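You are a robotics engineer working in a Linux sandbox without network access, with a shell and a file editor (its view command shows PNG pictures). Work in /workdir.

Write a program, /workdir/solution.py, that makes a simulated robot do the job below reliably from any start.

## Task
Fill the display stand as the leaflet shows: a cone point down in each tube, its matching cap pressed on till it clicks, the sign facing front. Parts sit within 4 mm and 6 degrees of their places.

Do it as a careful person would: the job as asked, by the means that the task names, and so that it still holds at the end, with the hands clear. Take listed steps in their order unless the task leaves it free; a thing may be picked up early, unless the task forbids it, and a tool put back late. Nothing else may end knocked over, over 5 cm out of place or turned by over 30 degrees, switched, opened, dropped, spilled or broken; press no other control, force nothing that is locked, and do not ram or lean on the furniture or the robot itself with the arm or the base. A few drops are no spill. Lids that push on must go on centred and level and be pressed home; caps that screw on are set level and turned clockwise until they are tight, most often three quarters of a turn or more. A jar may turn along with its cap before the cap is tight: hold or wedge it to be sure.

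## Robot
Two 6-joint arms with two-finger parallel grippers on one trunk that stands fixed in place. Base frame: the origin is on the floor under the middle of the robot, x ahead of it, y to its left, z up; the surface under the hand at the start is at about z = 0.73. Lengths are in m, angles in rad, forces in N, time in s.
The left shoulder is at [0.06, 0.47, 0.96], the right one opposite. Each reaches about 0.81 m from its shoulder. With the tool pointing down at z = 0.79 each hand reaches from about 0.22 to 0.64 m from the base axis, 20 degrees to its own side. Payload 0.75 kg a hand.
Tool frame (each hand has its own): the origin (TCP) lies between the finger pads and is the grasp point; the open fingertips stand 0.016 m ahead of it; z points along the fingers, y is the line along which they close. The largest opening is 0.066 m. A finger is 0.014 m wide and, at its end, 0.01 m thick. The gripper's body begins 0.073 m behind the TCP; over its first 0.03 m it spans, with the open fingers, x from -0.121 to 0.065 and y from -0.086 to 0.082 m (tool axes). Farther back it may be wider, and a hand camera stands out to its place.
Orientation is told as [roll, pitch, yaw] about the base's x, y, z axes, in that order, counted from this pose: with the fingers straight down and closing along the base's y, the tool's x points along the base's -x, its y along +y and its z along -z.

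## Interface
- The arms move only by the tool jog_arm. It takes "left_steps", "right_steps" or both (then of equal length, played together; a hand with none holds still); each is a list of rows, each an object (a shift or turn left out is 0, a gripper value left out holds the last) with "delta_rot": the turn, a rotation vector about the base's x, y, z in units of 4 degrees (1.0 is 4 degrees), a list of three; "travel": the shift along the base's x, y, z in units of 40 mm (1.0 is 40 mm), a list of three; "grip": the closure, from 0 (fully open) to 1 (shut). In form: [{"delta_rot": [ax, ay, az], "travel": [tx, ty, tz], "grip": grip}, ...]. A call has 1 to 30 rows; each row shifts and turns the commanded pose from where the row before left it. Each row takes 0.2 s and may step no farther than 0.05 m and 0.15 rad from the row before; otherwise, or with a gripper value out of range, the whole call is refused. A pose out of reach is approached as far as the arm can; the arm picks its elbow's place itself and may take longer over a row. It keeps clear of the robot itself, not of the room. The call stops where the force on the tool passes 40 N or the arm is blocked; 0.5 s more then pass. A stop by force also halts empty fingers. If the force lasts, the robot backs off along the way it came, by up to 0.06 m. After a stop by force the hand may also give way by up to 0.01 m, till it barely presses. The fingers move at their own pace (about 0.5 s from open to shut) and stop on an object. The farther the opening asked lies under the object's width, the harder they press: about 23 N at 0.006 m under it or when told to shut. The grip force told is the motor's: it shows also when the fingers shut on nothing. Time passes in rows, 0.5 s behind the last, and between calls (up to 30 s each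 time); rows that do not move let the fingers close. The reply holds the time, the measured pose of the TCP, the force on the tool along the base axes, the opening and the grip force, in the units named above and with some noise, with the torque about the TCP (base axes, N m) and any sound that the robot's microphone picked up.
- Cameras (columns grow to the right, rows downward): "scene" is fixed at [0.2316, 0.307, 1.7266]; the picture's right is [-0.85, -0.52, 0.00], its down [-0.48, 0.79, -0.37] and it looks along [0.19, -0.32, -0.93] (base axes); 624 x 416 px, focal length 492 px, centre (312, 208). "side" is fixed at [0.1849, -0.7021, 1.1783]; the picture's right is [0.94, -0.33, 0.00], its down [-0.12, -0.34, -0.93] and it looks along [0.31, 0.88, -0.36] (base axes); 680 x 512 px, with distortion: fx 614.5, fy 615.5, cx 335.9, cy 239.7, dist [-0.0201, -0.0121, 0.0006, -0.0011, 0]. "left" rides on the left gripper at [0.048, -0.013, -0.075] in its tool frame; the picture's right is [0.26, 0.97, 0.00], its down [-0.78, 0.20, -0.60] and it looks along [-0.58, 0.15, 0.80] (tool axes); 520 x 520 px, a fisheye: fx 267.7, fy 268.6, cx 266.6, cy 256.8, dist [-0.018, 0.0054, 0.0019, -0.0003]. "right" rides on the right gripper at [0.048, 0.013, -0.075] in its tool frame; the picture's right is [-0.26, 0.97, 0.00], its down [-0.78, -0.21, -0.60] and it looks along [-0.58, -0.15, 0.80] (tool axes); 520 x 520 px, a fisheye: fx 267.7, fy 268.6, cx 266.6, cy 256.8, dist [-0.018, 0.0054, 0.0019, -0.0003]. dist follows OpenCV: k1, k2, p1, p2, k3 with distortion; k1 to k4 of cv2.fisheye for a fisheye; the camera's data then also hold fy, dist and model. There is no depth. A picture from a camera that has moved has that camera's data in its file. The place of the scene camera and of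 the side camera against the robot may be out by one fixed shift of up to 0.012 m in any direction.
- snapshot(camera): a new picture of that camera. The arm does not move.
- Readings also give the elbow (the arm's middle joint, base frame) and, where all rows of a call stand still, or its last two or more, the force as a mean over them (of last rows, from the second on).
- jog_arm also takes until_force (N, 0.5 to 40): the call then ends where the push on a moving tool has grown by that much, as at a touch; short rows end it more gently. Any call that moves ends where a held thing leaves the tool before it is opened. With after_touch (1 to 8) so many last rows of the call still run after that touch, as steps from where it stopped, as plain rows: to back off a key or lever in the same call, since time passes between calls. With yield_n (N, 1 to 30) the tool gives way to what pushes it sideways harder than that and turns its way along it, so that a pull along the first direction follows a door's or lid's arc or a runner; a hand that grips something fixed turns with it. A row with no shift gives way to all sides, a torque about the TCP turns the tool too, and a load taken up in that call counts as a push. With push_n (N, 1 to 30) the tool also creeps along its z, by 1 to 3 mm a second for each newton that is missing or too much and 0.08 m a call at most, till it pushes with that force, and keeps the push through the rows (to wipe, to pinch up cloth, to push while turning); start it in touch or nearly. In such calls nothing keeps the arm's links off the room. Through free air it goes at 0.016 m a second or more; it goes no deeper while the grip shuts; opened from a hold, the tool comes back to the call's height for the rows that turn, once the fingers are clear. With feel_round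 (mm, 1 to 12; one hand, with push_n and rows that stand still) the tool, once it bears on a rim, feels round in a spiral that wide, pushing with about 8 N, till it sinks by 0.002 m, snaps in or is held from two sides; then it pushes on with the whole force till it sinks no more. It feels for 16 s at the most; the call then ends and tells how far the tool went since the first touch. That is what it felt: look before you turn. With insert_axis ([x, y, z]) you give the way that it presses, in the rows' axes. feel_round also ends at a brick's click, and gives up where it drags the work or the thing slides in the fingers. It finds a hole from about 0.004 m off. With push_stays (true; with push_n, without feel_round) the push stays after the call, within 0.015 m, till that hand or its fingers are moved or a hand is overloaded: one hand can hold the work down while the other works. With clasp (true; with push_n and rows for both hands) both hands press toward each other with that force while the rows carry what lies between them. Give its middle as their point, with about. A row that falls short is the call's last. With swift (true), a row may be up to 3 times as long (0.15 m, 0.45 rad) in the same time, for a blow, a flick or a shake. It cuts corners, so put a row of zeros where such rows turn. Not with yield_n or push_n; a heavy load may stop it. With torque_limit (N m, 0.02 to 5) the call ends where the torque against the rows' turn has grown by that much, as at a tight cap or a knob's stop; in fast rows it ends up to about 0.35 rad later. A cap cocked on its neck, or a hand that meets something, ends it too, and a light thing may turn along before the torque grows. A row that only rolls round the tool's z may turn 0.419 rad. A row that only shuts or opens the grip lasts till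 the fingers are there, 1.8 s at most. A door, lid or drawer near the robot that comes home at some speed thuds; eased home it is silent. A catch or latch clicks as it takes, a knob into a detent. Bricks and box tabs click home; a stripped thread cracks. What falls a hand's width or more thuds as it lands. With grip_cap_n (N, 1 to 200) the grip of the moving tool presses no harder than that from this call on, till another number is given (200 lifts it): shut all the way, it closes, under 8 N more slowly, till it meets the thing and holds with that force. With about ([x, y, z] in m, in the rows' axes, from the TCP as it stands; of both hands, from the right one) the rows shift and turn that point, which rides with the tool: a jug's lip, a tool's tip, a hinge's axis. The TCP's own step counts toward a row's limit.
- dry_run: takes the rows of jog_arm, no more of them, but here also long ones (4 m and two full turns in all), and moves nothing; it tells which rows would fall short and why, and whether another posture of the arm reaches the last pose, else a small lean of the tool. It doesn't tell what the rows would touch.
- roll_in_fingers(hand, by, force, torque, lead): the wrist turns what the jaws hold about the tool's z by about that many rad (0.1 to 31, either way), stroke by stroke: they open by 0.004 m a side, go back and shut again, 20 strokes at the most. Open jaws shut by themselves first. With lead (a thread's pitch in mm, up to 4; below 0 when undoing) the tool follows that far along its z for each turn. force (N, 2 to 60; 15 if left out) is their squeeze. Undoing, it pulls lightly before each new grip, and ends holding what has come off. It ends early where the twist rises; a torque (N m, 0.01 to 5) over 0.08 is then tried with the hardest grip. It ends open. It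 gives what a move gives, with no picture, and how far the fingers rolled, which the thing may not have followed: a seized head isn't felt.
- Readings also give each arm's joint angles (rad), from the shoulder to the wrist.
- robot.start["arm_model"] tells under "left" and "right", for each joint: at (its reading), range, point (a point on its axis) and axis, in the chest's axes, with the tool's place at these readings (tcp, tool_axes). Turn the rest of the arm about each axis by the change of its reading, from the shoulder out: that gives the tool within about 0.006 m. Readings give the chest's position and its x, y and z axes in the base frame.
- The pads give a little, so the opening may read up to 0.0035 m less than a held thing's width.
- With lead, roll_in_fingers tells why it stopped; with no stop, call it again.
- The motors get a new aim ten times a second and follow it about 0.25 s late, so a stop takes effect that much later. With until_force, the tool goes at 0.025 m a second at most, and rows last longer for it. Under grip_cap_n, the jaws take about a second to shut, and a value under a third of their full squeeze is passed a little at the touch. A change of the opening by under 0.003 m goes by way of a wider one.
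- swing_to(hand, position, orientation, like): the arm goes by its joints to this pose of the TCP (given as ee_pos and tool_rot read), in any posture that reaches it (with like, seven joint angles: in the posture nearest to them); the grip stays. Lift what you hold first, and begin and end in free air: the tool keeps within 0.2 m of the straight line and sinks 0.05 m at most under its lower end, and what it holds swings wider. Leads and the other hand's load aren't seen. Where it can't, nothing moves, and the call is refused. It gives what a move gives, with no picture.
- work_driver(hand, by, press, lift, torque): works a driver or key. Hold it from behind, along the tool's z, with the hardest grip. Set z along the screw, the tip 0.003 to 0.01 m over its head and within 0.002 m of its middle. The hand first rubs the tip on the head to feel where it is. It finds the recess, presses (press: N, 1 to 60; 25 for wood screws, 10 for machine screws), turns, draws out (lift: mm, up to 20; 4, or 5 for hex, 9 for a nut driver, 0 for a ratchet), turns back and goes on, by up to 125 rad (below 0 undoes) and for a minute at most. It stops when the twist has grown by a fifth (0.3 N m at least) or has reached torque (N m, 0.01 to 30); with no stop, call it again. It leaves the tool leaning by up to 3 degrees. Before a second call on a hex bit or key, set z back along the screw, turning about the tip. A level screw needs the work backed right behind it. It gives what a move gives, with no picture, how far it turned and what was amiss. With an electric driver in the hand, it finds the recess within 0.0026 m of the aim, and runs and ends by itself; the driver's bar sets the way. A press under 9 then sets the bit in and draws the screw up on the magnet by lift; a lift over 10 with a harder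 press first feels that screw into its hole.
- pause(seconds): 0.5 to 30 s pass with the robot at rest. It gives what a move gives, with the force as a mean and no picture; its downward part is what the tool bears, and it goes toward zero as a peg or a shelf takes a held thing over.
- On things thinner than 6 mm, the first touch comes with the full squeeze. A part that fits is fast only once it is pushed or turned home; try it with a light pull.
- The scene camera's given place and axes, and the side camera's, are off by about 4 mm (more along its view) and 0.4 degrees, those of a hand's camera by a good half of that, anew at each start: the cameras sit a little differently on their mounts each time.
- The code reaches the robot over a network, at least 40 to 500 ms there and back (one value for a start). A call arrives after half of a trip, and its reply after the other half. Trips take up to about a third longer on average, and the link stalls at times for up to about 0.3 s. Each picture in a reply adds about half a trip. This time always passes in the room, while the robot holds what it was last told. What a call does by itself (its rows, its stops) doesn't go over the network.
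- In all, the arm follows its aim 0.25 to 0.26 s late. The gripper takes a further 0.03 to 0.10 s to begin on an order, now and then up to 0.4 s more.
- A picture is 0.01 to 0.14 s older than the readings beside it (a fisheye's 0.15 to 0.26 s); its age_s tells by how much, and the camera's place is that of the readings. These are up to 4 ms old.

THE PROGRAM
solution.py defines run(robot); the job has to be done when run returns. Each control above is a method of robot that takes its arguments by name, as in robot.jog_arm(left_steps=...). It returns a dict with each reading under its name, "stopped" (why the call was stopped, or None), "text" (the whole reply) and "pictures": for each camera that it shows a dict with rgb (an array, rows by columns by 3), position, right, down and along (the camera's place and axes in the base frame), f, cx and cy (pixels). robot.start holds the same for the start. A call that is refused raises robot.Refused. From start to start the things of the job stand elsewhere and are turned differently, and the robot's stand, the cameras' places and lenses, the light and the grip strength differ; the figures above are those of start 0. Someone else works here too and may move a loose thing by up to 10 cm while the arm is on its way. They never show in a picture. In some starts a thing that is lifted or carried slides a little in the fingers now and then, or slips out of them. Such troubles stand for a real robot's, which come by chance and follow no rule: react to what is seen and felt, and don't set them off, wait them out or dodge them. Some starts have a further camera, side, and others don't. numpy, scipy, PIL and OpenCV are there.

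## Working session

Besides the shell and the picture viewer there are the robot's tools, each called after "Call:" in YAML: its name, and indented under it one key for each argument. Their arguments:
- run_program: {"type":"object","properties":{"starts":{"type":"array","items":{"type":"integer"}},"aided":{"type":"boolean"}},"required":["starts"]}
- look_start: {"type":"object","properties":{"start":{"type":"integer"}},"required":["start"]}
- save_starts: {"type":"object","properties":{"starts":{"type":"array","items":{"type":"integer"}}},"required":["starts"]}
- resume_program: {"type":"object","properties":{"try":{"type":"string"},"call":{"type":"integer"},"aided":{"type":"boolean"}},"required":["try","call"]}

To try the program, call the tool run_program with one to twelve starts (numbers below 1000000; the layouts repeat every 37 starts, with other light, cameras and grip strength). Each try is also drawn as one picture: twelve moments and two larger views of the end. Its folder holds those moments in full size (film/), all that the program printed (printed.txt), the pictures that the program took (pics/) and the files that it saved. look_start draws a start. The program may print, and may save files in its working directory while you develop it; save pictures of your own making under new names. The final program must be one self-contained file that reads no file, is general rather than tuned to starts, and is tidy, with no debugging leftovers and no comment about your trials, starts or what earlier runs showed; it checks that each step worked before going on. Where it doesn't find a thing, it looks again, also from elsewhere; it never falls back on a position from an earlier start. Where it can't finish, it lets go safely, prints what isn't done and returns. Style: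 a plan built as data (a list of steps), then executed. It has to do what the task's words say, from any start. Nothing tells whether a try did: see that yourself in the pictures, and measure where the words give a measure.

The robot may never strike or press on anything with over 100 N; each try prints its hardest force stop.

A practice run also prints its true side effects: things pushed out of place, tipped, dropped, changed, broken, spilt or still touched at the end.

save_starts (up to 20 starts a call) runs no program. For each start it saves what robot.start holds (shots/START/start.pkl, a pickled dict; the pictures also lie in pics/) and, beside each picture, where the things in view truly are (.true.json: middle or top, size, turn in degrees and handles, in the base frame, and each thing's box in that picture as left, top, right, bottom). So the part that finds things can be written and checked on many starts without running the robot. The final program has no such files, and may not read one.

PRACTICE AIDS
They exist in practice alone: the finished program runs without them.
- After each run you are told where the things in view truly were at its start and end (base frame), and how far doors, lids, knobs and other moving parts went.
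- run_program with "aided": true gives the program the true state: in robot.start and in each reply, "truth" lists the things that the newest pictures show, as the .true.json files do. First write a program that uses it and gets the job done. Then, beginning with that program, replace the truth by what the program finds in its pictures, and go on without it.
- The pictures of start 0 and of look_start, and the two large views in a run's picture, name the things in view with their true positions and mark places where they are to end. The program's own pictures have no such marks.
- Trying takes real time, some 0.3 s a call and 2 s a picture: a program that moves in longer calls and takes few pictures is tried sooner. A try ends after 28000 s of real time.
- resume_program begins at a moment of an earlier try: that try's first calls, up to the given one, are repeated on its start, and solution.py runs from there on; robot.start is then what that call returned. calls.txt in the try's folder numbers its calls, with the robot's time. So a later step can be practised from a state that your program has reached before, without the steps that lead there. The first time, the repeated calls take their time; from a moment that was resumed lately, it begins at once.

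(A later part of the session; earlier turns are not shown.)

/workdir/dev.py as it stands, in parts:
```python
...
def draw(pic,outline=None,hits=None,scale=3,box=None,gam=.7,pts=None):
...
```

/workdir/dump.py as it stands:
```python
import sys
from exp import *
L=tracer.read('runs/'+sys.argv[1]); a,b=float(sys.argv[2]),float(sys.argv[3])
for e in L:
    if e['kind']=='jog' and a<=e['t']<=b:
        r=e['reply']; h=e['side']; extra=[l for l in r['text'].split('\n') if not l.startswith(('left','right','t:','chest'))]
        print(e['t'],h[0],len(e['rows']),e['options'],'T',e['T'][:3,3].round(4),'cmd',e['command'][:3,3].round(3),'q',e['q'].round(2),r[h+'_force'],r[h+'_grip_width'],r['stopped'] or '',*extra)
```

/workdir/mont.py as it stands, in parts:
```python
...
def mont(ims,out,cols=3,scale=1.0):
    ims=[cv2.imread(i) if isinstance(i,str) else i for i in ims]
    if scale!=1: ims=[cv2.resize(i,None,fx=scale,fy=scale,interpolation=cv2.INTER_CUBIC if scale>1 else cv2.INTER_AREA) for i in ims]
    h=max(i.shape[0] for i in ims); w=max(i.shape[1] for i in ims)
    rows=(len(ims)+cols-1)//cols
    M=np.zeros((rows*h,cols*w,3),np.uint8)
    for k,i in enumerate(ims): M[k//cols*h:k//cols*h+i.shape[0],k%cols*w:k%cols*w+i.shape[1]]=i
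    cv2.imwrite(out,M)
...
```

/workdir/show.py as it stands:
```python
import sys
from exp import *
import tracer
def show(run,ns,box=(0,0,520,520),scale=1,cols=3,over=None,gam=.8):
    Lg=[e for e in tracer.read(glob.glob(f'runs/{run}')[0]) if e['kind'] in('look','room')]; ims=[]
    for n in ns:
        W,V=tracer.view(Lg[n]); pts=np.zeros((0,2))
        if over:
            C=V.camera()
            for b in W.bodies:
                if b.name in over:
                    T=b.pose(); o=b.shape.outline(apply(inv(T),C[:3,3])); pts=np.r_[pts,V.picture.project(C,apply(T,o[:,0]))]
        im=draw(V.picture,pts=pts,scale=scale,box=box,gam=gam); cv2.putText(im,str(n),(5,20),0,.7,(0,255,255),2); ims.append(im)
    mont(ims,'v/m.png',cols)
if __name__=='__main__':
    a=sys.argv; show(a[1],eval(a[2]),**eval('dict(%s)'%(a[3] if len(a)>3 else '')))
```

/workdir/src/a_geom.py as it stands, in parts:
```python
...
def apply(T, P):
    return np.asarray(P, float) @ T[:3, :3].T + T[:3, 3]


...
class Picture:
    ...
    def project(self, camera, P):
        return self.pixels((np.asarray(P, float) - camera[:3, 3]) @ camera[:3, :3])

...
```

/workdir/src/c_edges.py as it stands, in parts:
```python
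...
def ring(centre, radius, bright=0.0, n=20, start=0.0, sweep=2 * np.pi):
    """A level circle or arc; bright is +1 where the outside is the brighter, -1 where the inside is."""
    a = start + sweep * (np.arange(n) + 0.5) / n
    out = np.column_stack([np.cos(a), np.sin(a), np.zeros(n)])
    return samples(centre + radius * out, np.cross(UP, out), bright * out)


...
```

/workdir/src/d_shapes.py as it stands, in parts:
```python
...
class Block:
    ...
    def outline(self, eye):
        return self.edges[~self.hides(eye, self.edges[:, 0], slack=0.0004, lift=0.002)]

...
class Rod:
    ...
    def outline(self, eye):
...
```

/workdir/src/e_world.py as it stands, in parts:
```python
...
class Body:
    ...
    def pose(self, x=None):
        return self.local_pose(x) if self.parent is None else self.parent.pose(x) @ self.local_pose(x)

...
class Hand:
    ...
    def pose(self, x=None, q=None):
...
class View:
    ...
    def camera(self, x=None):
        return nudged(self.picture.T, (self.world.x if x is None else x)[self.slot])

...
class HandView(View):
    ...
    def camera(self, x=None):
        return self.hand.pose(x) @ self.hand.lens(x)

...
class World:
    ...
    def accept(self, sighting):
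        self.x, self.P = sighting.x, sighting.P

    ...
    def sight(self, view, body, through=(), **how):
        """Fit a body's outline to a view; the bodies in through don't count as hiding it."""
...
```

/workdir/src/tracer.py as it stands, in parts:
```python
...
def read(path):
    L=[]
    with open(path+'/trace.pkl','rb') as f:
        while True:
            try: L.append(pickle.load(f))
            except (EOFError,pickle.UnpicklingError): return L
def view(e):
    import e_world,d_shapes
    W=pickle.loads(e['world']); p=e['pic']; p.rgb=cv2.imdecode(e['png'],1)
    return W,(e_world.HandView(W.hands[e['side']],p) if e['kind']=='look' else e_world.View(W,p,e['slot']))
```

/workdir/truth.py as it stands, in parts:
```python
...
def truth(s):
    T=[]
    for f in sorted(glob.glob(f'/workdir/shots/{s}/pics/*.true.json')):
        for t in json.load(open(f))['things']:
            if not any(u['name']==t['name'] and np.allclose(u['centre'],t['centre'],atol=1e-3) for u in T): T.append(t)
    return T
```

View /workdir/runs/013_start29/film.png

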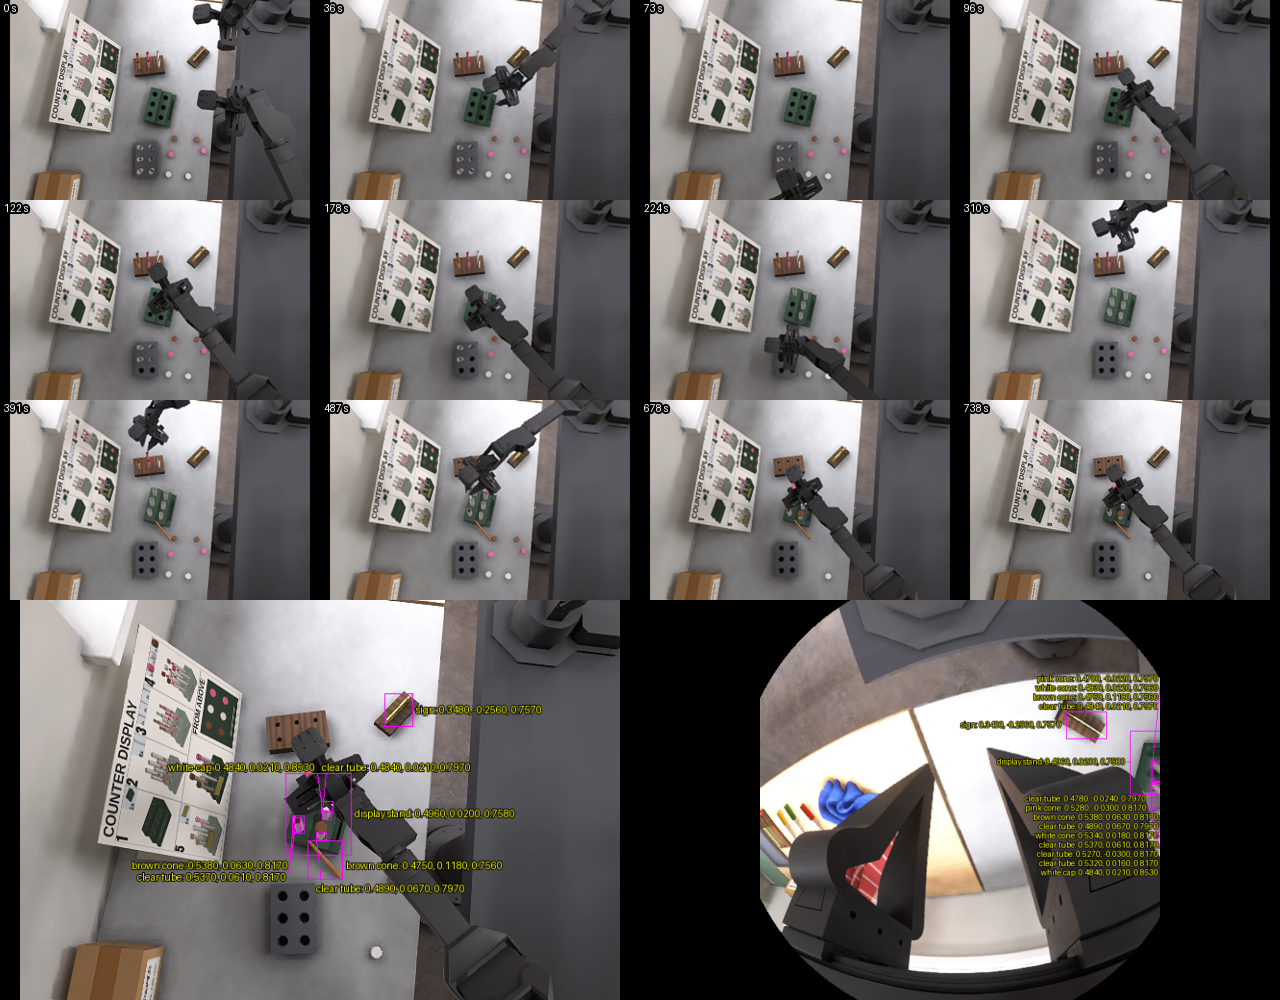

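```bash
cd /workdir; cat dev.py mont.py truth.py; grep -n "==\|TROUBLE\|fetch\|press\|tube in\|down" runs/013_start29/log.txt | cut -c1-110 | tail -75
```

```text
import sys; sys.path.insert(0,'/workdir/src'); sys.path.insert(0,'/workdir')
from b_kin import *
import json,pickle,glob,os,time
from mont import mont
np.set_printoptions(precision=4,suppress=True,linewidth=170)
def load(path):
    d=json.load(open(path.replace('.png','.json'))); d['rgb']=cv2.imread(path)[:,:,::-1]; return Picture(d)
def readpose(r,h): return pose(Rotation.from_euler('xyz',r[h+'_tool_rot']).as_matrix()@TOOL_DOWN,r[h+'_ee_pos'])
class Raw:
    def __init__(s,robot):
        s.robot=robot; s.cmd={h:readpose(robot.start,h) for h in SIDE}; s.log=[]; s.last=robot.start
    def go(s,h,T,grip=None,step=0.04,turn=0.12,extra=0,tag='',**kw):
        g=gap(s.cmd[h],T); n=int(max(1,np.ceil(np.linalg.norm(g[:3])/step),np.ceil(np.linalg.norm(g[3:])/turn)))
        row={'travel':list(g[:3]/n/0.04),'delta_rot':list(np.degrees(g[3:])/4/n)}
        if grip is not None: row['grip']=grip
        rows=[row]*n+[{}]*extra
        while rows:
            r=s.robot.jog_arm(**{h+'_steps':rows[:30]},**kw); rows=rows[30:]
        s.cmd[h]=T; s.last=r
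        if r['stopped']: print('STOP',tag,r['stopped'])
        s.log.append(dict(kind='go',hand=h,cmd=T,r=r,tag=tag)); return r
    def pause(s,h,t,tag=''):
        r=s.robot.pause(seconds=t); s.last=r; s.log.append(dict(kind='pause',hand=h,cmd=s.cmd[h],r=r,tag=tag)); return r
    def snap(s,c,tag=''):
        r=s.robot.snapshot(camera=c); s.log.append(dict(kind='snap',cam=c,pic=r['pictures'][c],r=s.last,truth=r.get('truth'),tag=tag)); return r
    def save(s): pickle.dump((s.robot.start,s.log),open('log.pkl','wb'))
def draw(pic,outline=None,hits=None,scale=3,box=None,gam=.7,pts=None):
    im=(255*(pic.rgb[:,:,::-1]/255.)**gam).astype(np.uint8)
    px=pic.pixels(outline[:,0]) if outline is not None else pts
    if box is None:
        lo=np.maximum(px.min(0)-15,0).astype(int); hi=(px.max(0)+15).astype(int); box=(*lo,*hi)
    im=im[box[1]:box[3],box[0]:box[2]]
    if scale>20: scale=scale/max(im.shape[:2])
    im=cv2.resize(im,None,fx=scale,fy=scale,interpolation=cv2.INTER_CUBIC)
    for k,p in enumerate(px):
        c=(0,255,255) if hits is None or k>=len(hits) else ((0,255,0) if hits[k] else (0,0,255))
        cv2.circle(im,tuple(int(round(v*16)) for v in (p-box[:2]+.5)*scale-.5),16,c,-1,cv2.LINE_AA,4)
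    return im
import cv2,numpy as np,sys
def mont(ims,out,cols=3,scale=1.0):
    ims=[cv2.imread(i) if isinstance(i,str) else i for i in ims]
    if scale!=1: ims=[cv2.resize(i,None,fx=scale,fy=scale,interpolation=cv2.INTER_CUBIC if scale>1 else cv2.INTER_AREA) for i in ims]
    h=max(i.shape[0] for i in ims); w=max(i.shape[1] for i in ims)
    rows=(len(ims)+cols-1)//cols
    M=np.zeros((rows*h,cols*w,3),np.uint8)
    for k,i in enumerate(ims): M[k//cols*h:k//cols*h+i.shape[0],k%cols*w:k%cols*w+i.shape[1]]=i
    cv2.imwrite(out,M)
if __name__=='__main__':
    mont(sys.argv[3:],'/workdir/v/m.png',int(sys.argv[1]),float(sys.argv[2]))
import json,glob,numpy as np
def truth(s):
    T=[]
    for f in sorted(glob.glob(f'/workdir/shots/{s}/pics/*.true.json')):
        for t in json.load(open(f))['things']:
            if not any(u['name']==t['name'] and np.allclose(u['centre'],t['centre'],atol=1e-3) for u in T): T.append(t)
    return T
100:tube down: height -0.3 (t100)
106:== stand a tube in hole 2 (t103)
107:fetch tube left cost 0.25 tilt 25 (t103)
126:tube in: height 19.8 (t129)
128:tube down: height 1.7 (t130)
135:== stand a tube in hole 1 (t134)
136:fetch tube left cost 0.06 tilt 20 (t134)
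156:tube in: height 25.0 (t159)
157:TROUBLE the tube catches on the rim of its hole (t159)
173:tube in: height 21.0 (t173)
175:tube down: height 2.8 (t174)
182:== stand a tube in hole 6 (t178)
183:fetch tube left cost 1.08 tilt 45 (t178)
205:tube in: height 20.6 (t210)
207:tube down: height 1.9 (t212)
214:== stand a tube in hole 5 (t216)
215:fetch tube left cost 0.75 tilt 35 (t216)
243:tube in: height 15.9 (t247)
245:tube down: height -0.3 (t248)
252:== stand a tube in hole 4 (t252)
253:fetch tube left cost 0.39 tilt 30 (t252)
279:tube in: height 25.1 (t282)
280:TROUBLE the tube catches on the rim of its hole (t282)
294:tube in: height 19.0 (t293)
296:tube down: height 2.9 (t295)
303:== tell the cones' colours (t299)
308:== put a brown cone in tube 1 (t310)
309:fetch cone right cost 2.99 tilt 50 (t310)
338:cone down: height 20.4 (t343)
345:== put a white cone in tube 2 (t348)
346:fetch cone right cost 0.58 tilt 35 (t348)
378:cone down: height -5.0 (t382)
384:== put a pink cone in tube 3 (t386)
385:fetch cone right cost 0.27 tilt 25 (t386)
411:cone down: height -3.1 (t417)
417:== put a brown cone in tube 4 (t420)
418:fetch cone right cost 2.98 tilt 50 (t420)
449:cone down: height -1.1 (t454)
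455:== put a white cone in tube 5 (t457)
456:fetch cone right cost 0.98 tilt 40 (t457)
488:cone down: height 0.0 (t489)
495:== put a pink cone in tube 6 (t494)
496:fetch cone right cost 0.43 tilt 35 (t494)
529:cone down: height -0.2 (t525)
536:== press a pink cap on tube 3 (t528)
537:fetch pink cap left cost 1.03 tilt 30 (t528)
563:press 5: [-1.   0.7 -1.1  2.1  1.6 -0.5] snap (t564)
569:== press a white cap on tube 2 (t569)
570:fetch white cap left cost 0.83 tilt 20 (t569)
602:press 5: [ 0.3 -0.4 -1.2 -3.6 -1.2 -0.1] snap (t603)
608:== press a brown cap on tube 1 (t608)
609:fetch brown cap left cost 0.38 tilt 15 (t608)
644:press 5: [-0.6 -0.1 -1.2 -0.3  0.6  3.1] None (t642)
645:press 10: [-1.   0.2 -1.6  1.1  2.   3.1] None (t643)
647:press 15: [-1.5  1.  -2.   4.1  6.1  2.8] snap (t644)
654:== press a pink cap on tube 6 (t649)
655:fetch pink cap left cost 1.40 tilt 40 (t649)
684:press 5: [-0.4 -0.2  1.5 -0.7 -1.9 -0.8] None (t688)
685:press 10: [-1.1  1.1 -0.2  6.9  3.3  0.2] None (t689)
686:press 15: [-1.9  1.8 -0.8 11.2  7.4 -0. ] None (t691)
687:press 20: [-3.6  3.1 -2.3 21.7 15.3 -0.2] None (t692)
688:press 25: [-4.5  3.9 -3.8 25.3 18.8 -0.3] None (t693)
689:TROUBLE the cap has not clicked (t695)
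707:press 5: [  1.   -1.2   6.  -10.1 -10.8   0.4] None (t710)
708:press 10: [-0.2 -0.5  5.9 -3.6 -4.5  0.1] None (t711)
709:press 15: [-1.7  1.6  4.8  6.2  2.6 -1. ] None (t712)
710:press 20: [-2.9  3.1  3.5 14.1 10.3  0.7] None (t714)
711:press 25: [ -9.5  10.1 -19.6  61.5  51.6  -4.4] None (t715)
712:TROUBLE the cap has not clicked (t716)
727:press 5: [-1.2  1.3 -4.9  9.1  5.1 -3.4] None (t728)
728:press 10: [-2.3  2.5 -5.2 15.8  8.3 -1.9] None (t729)
729:press 15: [-3.6  3.8 -5.3 21.1 15.7 -1.4] None (t731)
730:press 20: [-4.6  4.7 -5.7 28.1 21.6  1.8] None (t732)
731:press 25: [-5.9  6.7 -6.3 36.9 29.7 -1.5] None (t733)
732:TROUBLE the cap has not clicked (t735)
```

```bash
cd /workdir; sed -n '308,345p;654,735p' runs/013_start29/log.txt | cut -c1-100
```

```text
== put a brown cone in tube 1 (t310)
fetch cone right cost 2.99 tilt 50 (t310)
   move r t317 miss 0.9 -1.6 0.0 w27.8
  look 40 right
    cone rack 1.00/32 s1.9 x 1.2 -6.2 -0.0 -0.0 -0.0 -12.7
    cone 0.79/52 s1.3 x -0.0 0.1 0.0 -11.8 -6.9 -0.0
   move r t319 miss -0.3 0.0 0.9 w27.8
  look 41 right
    cone rack 1.00/44 s4.0 x 1.1 -5.9 -0.0 -0.0 -0.0 -11.8
    sign holder 0.00/0 s0.0 x -12.6 0.4 -0.0 0.0 -0.0 -0.4
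    cone 0.80/54 s3.6 x -0.5 -0.4 1.3 -23.0 -15.7 -0.0
   move r t322 miss -0.1 0.6 -0.0 w27.8
   jaws 12.1 F 5.3
   move r t328 miss -0.9 0.3 -9.3 w12.1
   move r t330 miss -0.5 -0.0 -1.4 w12.1
   move r t334 miss 0.4 0.1 0.8 w12.1
  look 42 right
    stand 0.90/10 s1.5 x 6.5 -5.5 0.0 0.0 -0.0 -11.6
    cone 0.67/51 s2.8 x -1.0 -0.8 0.9 -2.4 -15.3 0.0
    tube 0.15/20 s1.8 x -0.2 -0.0 0.2 -1.5 -0.3 -0.0
   move r t336 miss 0.7 -0.7 -1.8 w12.1
  look 43 right
    stand 1.00/14 s1.6 x 6.5 -5.5 0.0 0.0 -0.0 -11.5
    cone 0.67/48 s0.8 x -1.4 -0.8 0.9 -4.3 -20.8 0.0
    tube 0.32/28 s1.7 x -0.2 -0.0 0.1 -1.8 0.2 -0.0
   move r t338 miss -0.9 -0.0 -1.3 w12.1
   move r t339 miss -0.8 0.1 -3.2 w12.1
   move r t340 miss 0.7 0.2 -2.2 w12.1
   move r t341 miss 0.7 -0.1 -2.5 w12.1
   move r t343 miss 4.2 2.6 20.3 T w9.4
cone down: height 20.4 (t343)
   jaws 28.0 F 0.1
   move r t348 miss -0.1 -0.9 -3.9 w28.0
  look 44 right
    stand 1.00/14 s1.2 x 6.1 -5.5 0.0 0.0 -0.0 -10.8
    cone rack 0.00/0 s0.0 x 1.0 -6.5 -0.0 -0.0 -0.0 -12.3
    cone 0.28/36 s1.2 x -0.0 0.1 0.1 -7.6 -3.6 -0.0
== put a white cone in tube 2 (t348)
== press a pink cap on tube 6 (t649)
fetch pink cap left cost 1.40 tilt 40 (t649)
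   move l t658 miss -1.1 -0.1 -0.1 w37.8
  look 84 left
    tube rack 0.00/0 s0.0 x 1.7 -4.5 -0.0 0.0 0.0 -22.3
    pink cap 0.70/50 s1.5 x -8.2 -8.8 -0.0 0.0 -0.0 -0.0
   move l t660 miss 0.6 0.2 0.1 w37.8
  look 85 left
    stand 0.00/0 s0.0 x 6.1 -4.7 0.0 -0.0 -0.0 -37.7
    tube rack 0.00/0 s0.0 x 1.8 -4.2 -0.0 0.0 -0.0 -22.5
    pink cap 0.96/52 s1.0 x -8.1 -8.7 0.0 0.0 0.0 -0.0
   move l t663 miss 1.4 -0.6 0.4 w37.8
   move l t664 miss 1.3 -0.6 0.5 w37.8
   move l t665 miss 0.7 0.1 0.5 w37.8
   jaws 22.9 F 27.0
   move l t670 miss -0.7 -0.3 0.3 w22.9
   move l t679 miss 1.0 1.3 -2.5 w22.9
  look 86 left
    stand 1.00/29 s1.1 x 6.2 -4.6 0.0 0.0 -0.0 -38.3
    pink cap 0.97/29 s1.6 x -1.0 0.0 0.3 2.3 -16.4 0.0
    tube 0.63/46 s1.4 x -0.0 -0.3 0.8 1.6 -0.4 -0.0
   move l t680 miss -0.6 0.4 -0.3 w22.9
  look 87 left
    stand 1.00/28 s0.6 x 6.3 -4.5 0.0 0.0 -0.0 -38.3
    pink cap 1.00/29 s0.6 x -1.1 0.0 0.4 4.3 -19.3 0.0
    tube 0.60/43 s0.5 x -0.1 -0.3 0.8 1.6 -0.1 -0.0
   move l t683 miss -0.8 0.7 -2.6 w22.9
   move l t684 miss -1.3 -0.4 -2.3 w22.9
   move l t685 miss 0.1 0.1 -0.4 w22.9
   move l t686 miss 0.4 -1.8 6.3 T w22.9
press 5: [-0.4 -0.2  1.5 -0.7 -1.9 -0.8] None (t688)
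press 10: [-1.1  1.1 -0.2  6.9  3.3  0.2] None (t689)
press 15: [-1.9  1.8 -0.8 11.2  7.4 -0. ] None (t691)
press 20: [-3.6  3.1 -2.3 21.7 15.3 -0.2] None (t692)
press 25: [-4.5  3.9 -3.8 25.3 18.8 -0.3] None (t693)
TROUBLE the cap has not clicked (t695)
   move l t696 miss 1.0 0.0 -0.2 w23.4
   jaws 29.8 F 0.0
   move l t700 miss -0.8 -0.9 0.4 w23.4
  look 88 left
    stand 1.00/28 s0.4 x 6.3 -4.6 0.0 0.0 -0.0 -38.3
    pink cap 0.10/30 s0.3 x -1.1 0.0 0.3 5.5 -19.5 -0.0
    tube 0.50/52 s0.4 x -0.0 -0.3 0.8 1.9 -0.4 -0.0
   move l t701 miss 0.6 0.3 0.1 w23.4
  look 89 left
    stand 1.00/28 s0.5 x 6.2 -4.5 0.0 -0.0 -0.0 -38.2
    pink cap 0.16/31 s0.3 x -1.1 0.1 0.3 4.2 -20.2 0.0
    tube 0.56/43 s1.3 x -0.1 -0.3 0.8 1.5 0.3 -0.0
   move l t703 miss 0.1 -0.6 2.5 w23.4
   move l t704 miss 0.5 0.7 -1.5 w23.4
   move l t706 miss 0.3 0.0 0.3 w23.4
   move l t707 miss 0.3 0.0 0.7 w23.4
   move l t708 miss 0.8 -1.0 5.8 T w23.4
press 5: [  1.   -1.2   6.  -10.1 -10.8   0.4] None (t710)
press 10: [-0.2 -0.5  5.9 -3.6 -4.5  0.1] None (t711)
press 15: [-1.7  1.6  4.8  6.2  2.6 -1. ] None (t712)
press 20: [-2.9  3.1  3.5 14.1 10.3  0.7] None (t714)
press 25: [ -9.5  10.1 -19.6  61.5  51.6  -4.4] None (t715)
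TROUBLE the cap has not clicked (t716)
   move l t718 miss 0.1 -0.7 -1.2 w23.3
   jaws 29.8 F 0.0
   move l t721 miss -0.9 -0.5 0.6 w23.3
  look 90 left
    stand 1.00/29 s0.4 x 6.3 -4.5 0.0 0.0 -0.0 -38.4
    pink cap 0.10/30 s0.2 x -1.1 0.0 0.3 4.2 -19.4 0.0
    tube 0.46/52 s0.8 x -0.0 -0.3 0.8 1.6 -0.2 -0.0
   move l t723 miss 0.7 0.7 -1.3 w23.3
  look 91 left
    stand 1.00/30 s0.7 x 6.3 -4.6 0.0 0.0 -0.0 -38.3
    pink cap 0.23/30 s0.4 x -1.1 0.1 0.3 3.6 -19.0 0.0
    tube 0.62/42 s0.7 x -0.0 -0.3 0.8 1.7 0.1 -0.0
   move l t725 miss 0.1 0.2 0.8 w23.3
   move l t726 miss 0.4 0.7 0.4 T w23.3
press 5: [-1.2  1.3 -4.9  9.1  5.1 -3.4] None (t728)
press 10: [-2.3  2.5 -5.2 15.8  8.3 -1.9] None (t729)
press 15: [-3.6  3.8 -5.3 21.1 15.7 -1.4] None (t731)
press 20: [-4.6  4.7 -5.7 28.1 21.6  1.8] None (t732)
press 25: [-5.9  6.7 -6.3 36.9 29.7 -1.5] None (t733)
TROUBLE the cap has not clicked (t735)
   move l t736 miss -1.0 0.0 -1.1 w23.0
   jaws 29.8 F 0.0
```

```bash
cd /workdir; python show.py 013_start29 "[42,43,44,86,87,88,89,90,91]" "box=(150,110,370,330),scale=2,cols=3,over=['cone','pink cap','tube']"
```

```text
(no output)
```

View /workdir/v/m.png

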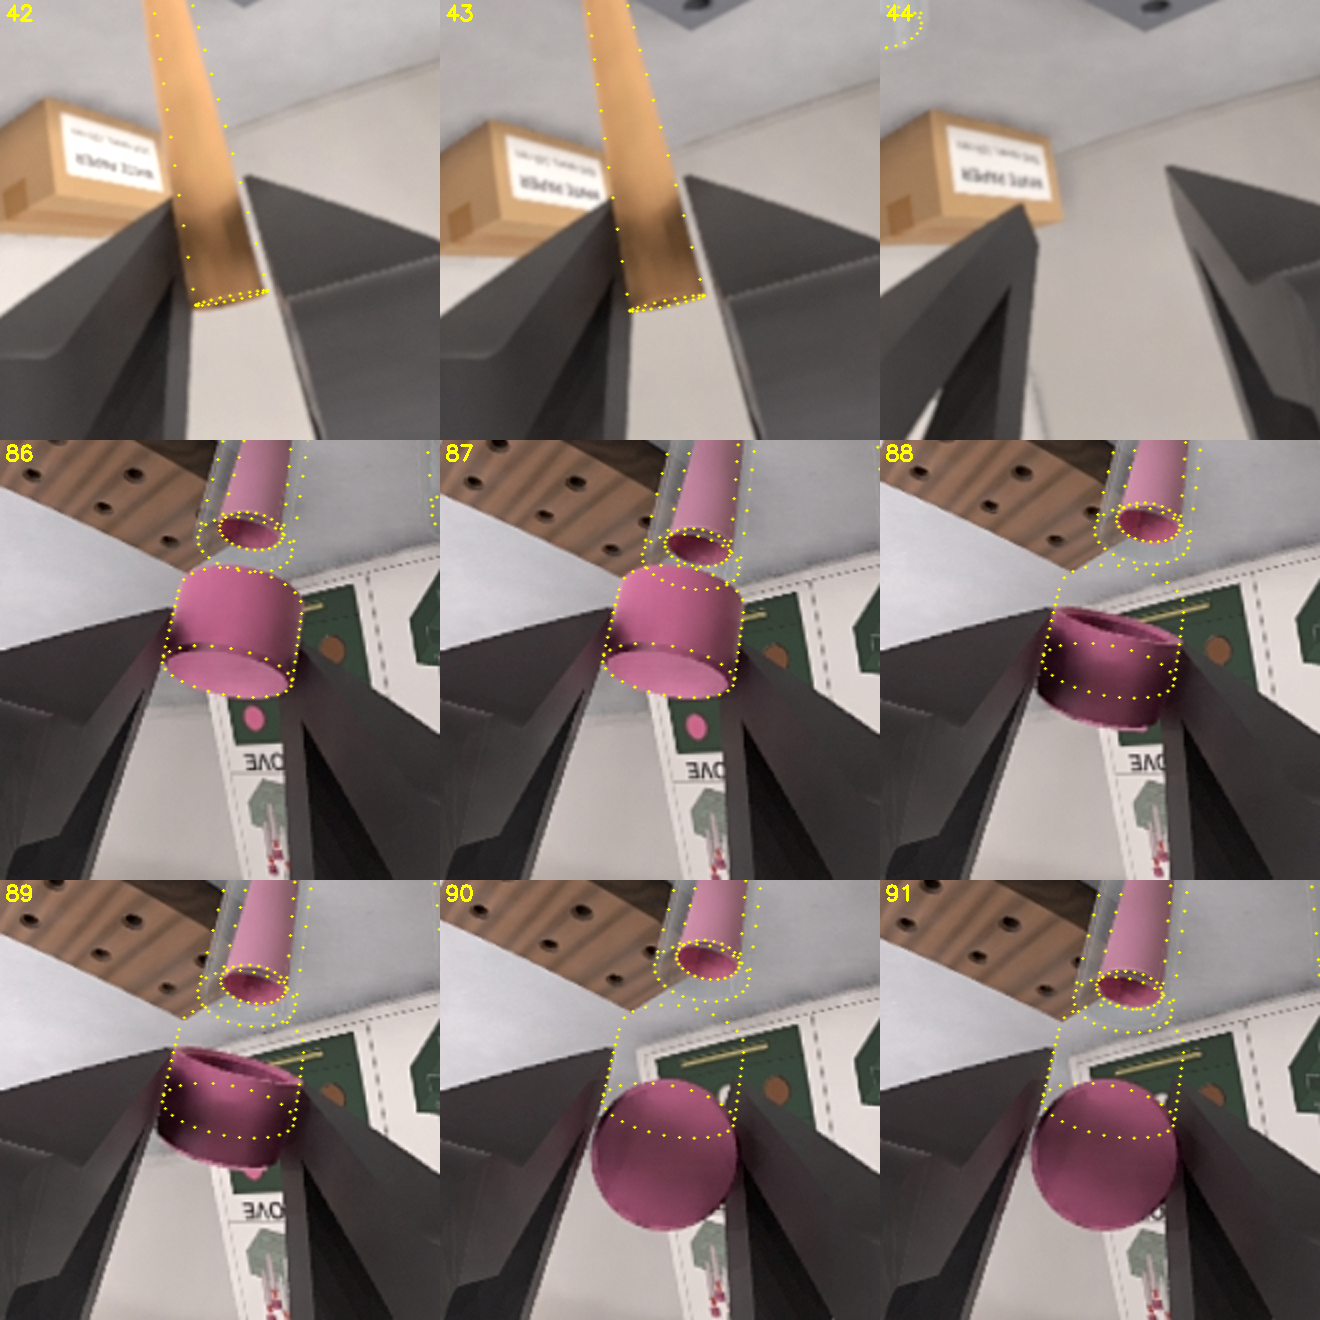

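```bash
cd /workdir; python show.py 013_start29 "[42,43,44]" "box=(60,0,330,300),scale=1.7,cols=3,over=['cone','tube']"; python dump.py 013_start29 322 348 | cut -c1-230
```

```text
322.4 r 10 {} T [ 0.6281 -0.1829  0.8464] cmd [ 0.625 -0.178  0.846] q [ 0.26  0.96 -0.61  0.91  1.03 -1.59] [3.7, 0.5, 3.0] 0.0278 
324.5 r 1 {'grip_cap_n': 6} T [ 0.6269 -0.1831  0.8436] cmd [ 0.625 -0.178  0.846] q [ 0.26  0.96 -0.6   0.91  1.02 -1.59] [-9.8, -1.7, 2.3] 0.0121 
328.3 r 15 {} T [ 0.6261 -0.1828  0.9843] cmd [ 0.623 -0.179  1.016] q [ 0.26  0.84 -0.84  0.78  1.28 -1.27] [7.9, 1.5, -2.7] 0.0121 
329.7 r 3 {} T [ 0.6256 -0.1828  0.9922] cmd [ 0.625 -0.178  1.001] q [ 0.26  0.84 -0.87  0.78  1.3  -1.25] [-18.9, -5.4, -3.9] 0.0121 
333.5 r 15 {} T [0.4916 0.0601 0.9944] cmd [0.487 0.065 0.996] q [ 0.79  0.73 -0.66  0.53  0.75 -0.75] [2.8, 3.1, 4.7] 0.0121 
335.6 r 4 {} T [0.4922 0.062  0.9766] cmd [0.487 0.068 0.981] q [ 0.8   0.76 -0.66  0.52  0.74 -0.74] [1.0, 0.6, 4.3] 0.0121 
337.5 r 3 {} T [0.491  0.0635 0.9721] cmd [0.487 0.07  0.98 ] q [ 0.8   0.77 -0.66  0.53  0.74 -0.75] [-6.9, -7.3, 1.2] 0.0121 
338.6 r 2 {} T [0.4911 0.0636 0.9702] cmd [0.489 0.069 0.98 ] q [ 0.8   0.77 -0.67  0.52  0.75 -0.74] [-7.1, -5.9, 0.6] 0.0121 
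339.9 r 3 {} T [0.4926 0.0637 0.9712] cmd [0.488 0.067 1.006] q [ 0.8   0.77 -0.67  0.51  0.74 -0.74] [14.2, 14.5, 0.5] 0.0121 
340.9 r 1 {} T [0.4926 0.0634 0.9709] cmd [0.488 0.067 1.007] q [ 0.8   0.77 -0.67  0.52  0.74 -0.74] [15.9, 17.2, -0.3] 0.0121 
343.4 r 9 {} T [0.4961 0.0661 0.9097] cmd [0.487 0.07  0.894] q [ 0.8   0.83 -0.55  0.69  0.56 -0.94] [5.7, 4.0, 11.0] 0.0094 
345.4 r 1 {} T [0.4959 0.0661 0.91  ] cmd [0.487 0.07  0.894] q [ 0.8   0.83 -0.54  0.69  0.56 -0.95] [-1.7, -1.1, 0.0] 0.028 
347.7 r 8 {} T [0.496  0.0651 0.9411] cmd [0.492 0.072 0.984] q [ 0.8   0.77 -0.52  0.7   0.54 -0.96] [-0.8, -0.6, -6.8] 0.028 
```

View /workdir/v/m.png

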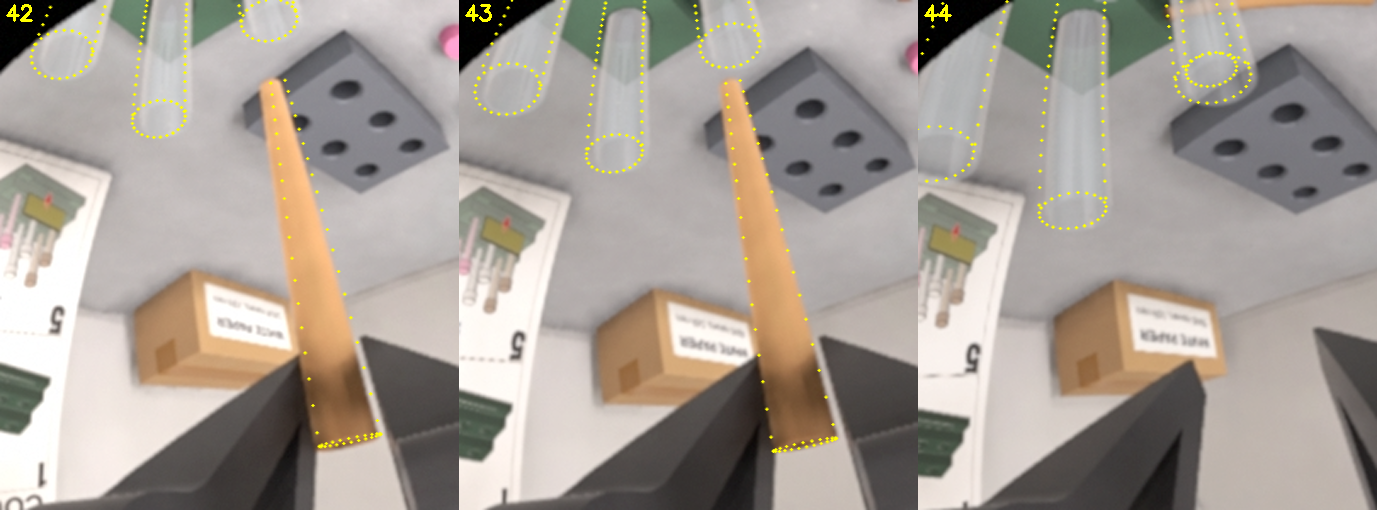

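```bash
cd /workdir; cat > t35.py <<'E'
from exp import *
L=[e for e in tracer.read('runs/013_start29') if e['kind'] in('look','room')]
ims=[]
for e in L:
    if e['kind']!='look': continue
    W,V=tracer.view(e)
    held=[b for b in W.bodies if isinstance(b.parent,Hand) and b.shape is CONE]
    if not held: continue
    b=held[0]; C=V.camera()
    tip=V.picture.project(C,b.foot)
    pts=V.picture.project(C,apply(b.pose(),np.r_[ring(0*UP,.002,n=8)[:,0],b.shape.outline(apply(inv(b.pose()),C[:3,3]))[:,0]]))
    for t in W.bodies:
        if t.shape is TUBE: pts=np.r_[pts,V.picture.project(C,apply(t.pose(),ring(TUBE.height*UP,.0095,n=16)[:,0]))]
    x,y=tip.astype(int)
    im=draw(V.picture,pts=pts,scale=4,box=(x-30,max(y-45,0),x+30,max(y-45,0)+75),gam=1); cv2.putText(im,str(e['n']),(5,20),0,.7,(0,255,255),2); ims.append(im)
mont(ims,'v/m.png',6)
E
python t35.py
```

```text
(no output)
```

View /workdir/v/m.png

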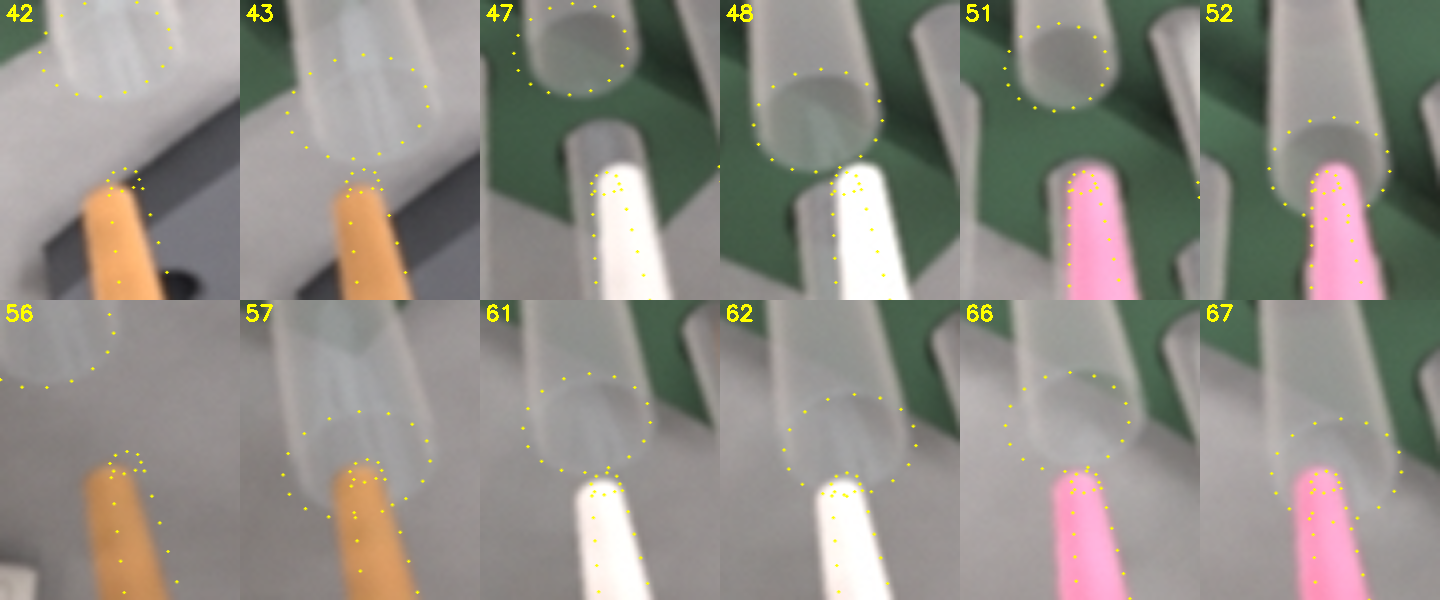

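```bash
cd /workdir; cat > t35.py <<'E'
from exp import *
import sys
run=sys.argv[1]; shape=globals()[sys.argv[2]]
A=tracer.read('runs/'+run); ims=[]
for i,e in enumerate(A):
    if e['kind']!='look': continue
    nxt=[x for x in A[i+1:] if x['kind'] in('look','note')][0]
    if nxt['kind']!='note': continue
    W,V=tracer.view(e)
    held=[b for b in W.bodies if isinstance(b.parent,Hand) and b.shape is shape]
    if not held: continue
    b=held[0]; S=W.things[0]
    W.accept(W.sight(V,S)); s=W.sight(V,b,through=[p for p in W.things if p.shape is TUBE]); W.accept(s)
    C=V.camera()
    tip=V.picture.project(C,b.foot)
    x,y=tip.astype(int); y0=max(y-35,0)
    for o in (s.outline,s.outline[:0]):
        im=draw(V.picture,o,s.hits,scale=3.5,box=(x-28,y0,x+28,y0+70),gam=.7); cv2.putText(im,str(e['n'])+' '+nxt['text'][15:21],(5,20),0,.6,(0,255,255),2); ims.append(im)
mont(ims,'v/m.png',8)
E
python t35.py 013_start29 TUBE; cp v/m.png v/a.png;  python t35.py 013_start16 TUBE; python mont.py 1 1 v/a.png v/m.png; python - <<'E'
import sys; sys.path.insert(0,'/workdir')
from truth import truth
seen=set()
for t in truth(0):
    if t['name'] not in seen: print(t); seen.add(t['name'])
E
```

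```text
{'name': 'display stand', 'centre': [0.431, 0.054, 0.758], 'size': [0.15, 0.12, 0.056], 'yaw': -172.0, 'tilt': 0, 'foot_top_z': [0.73, 0.786], 'box': [145, 112, 251, 229]}
{'name': 'clear tube', 'centre': [0.58, 0.376, 0.795], 'size': [0.019, 0.019, 0.117], 'yaw': -113.0, 'tilt': 0, 'foot_top_z': [0.736, 0.853], 'box': [344, 294, 365, 342]}
{'name': 'brown cone', 'centre': [0.45, -0.069, 0.792], 'size': [0.013, 0.013, 0.109], 'yaw': -61.0, 'tilt': 0, 'foot_top_z': [0.738, 0.847], 'box': [89, 165, 127, 191]}
{'name': 'white cone', 'centre': [0.371, -0.112, 0.792], 'size': [0.013, 0.013, 0.109], 'yaw': -61.0, 'tilt': 0, 'foot_top_z': [0.738, 0.847], 'box': [62, 111, 108, 136]}
{'name': 'pink cone', 'centre': [0.411, -0.09, 0.792], 'size': [0.013, 0.013, 0.109], 'yaw': -61.0, 'tilt': 0, 'foot_top_z': [0.738, 0.847], 'box': [75, 138, 117, 167]}
{'name': 'sign', 'centre': [0.624, -0.186, 0.757], 'size': [0.09, 0.003, 0.042], 'yaw': -123.0, 'tilt': 0, 'foot_top_z': [0.736, 0.778]}
{'name': 'brown cap', 'centre': [0.483, 0.157, 0.738], 'size': [0.025, 0.025, 0.016], 'yaw': 143.0, 'tilt': 0, 'foot_top_z': [0.73, 0.746], 'box': [251, 208, 267, 227]}
{'name': 'white cap', 'centre': [0.47, 0.37, 0.738], 'size': [0.025, 0.025, 0.016], 'yaw': -109.0, 'tilt': 0, 'foot_top_z': [0.73, 0.746]}
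```

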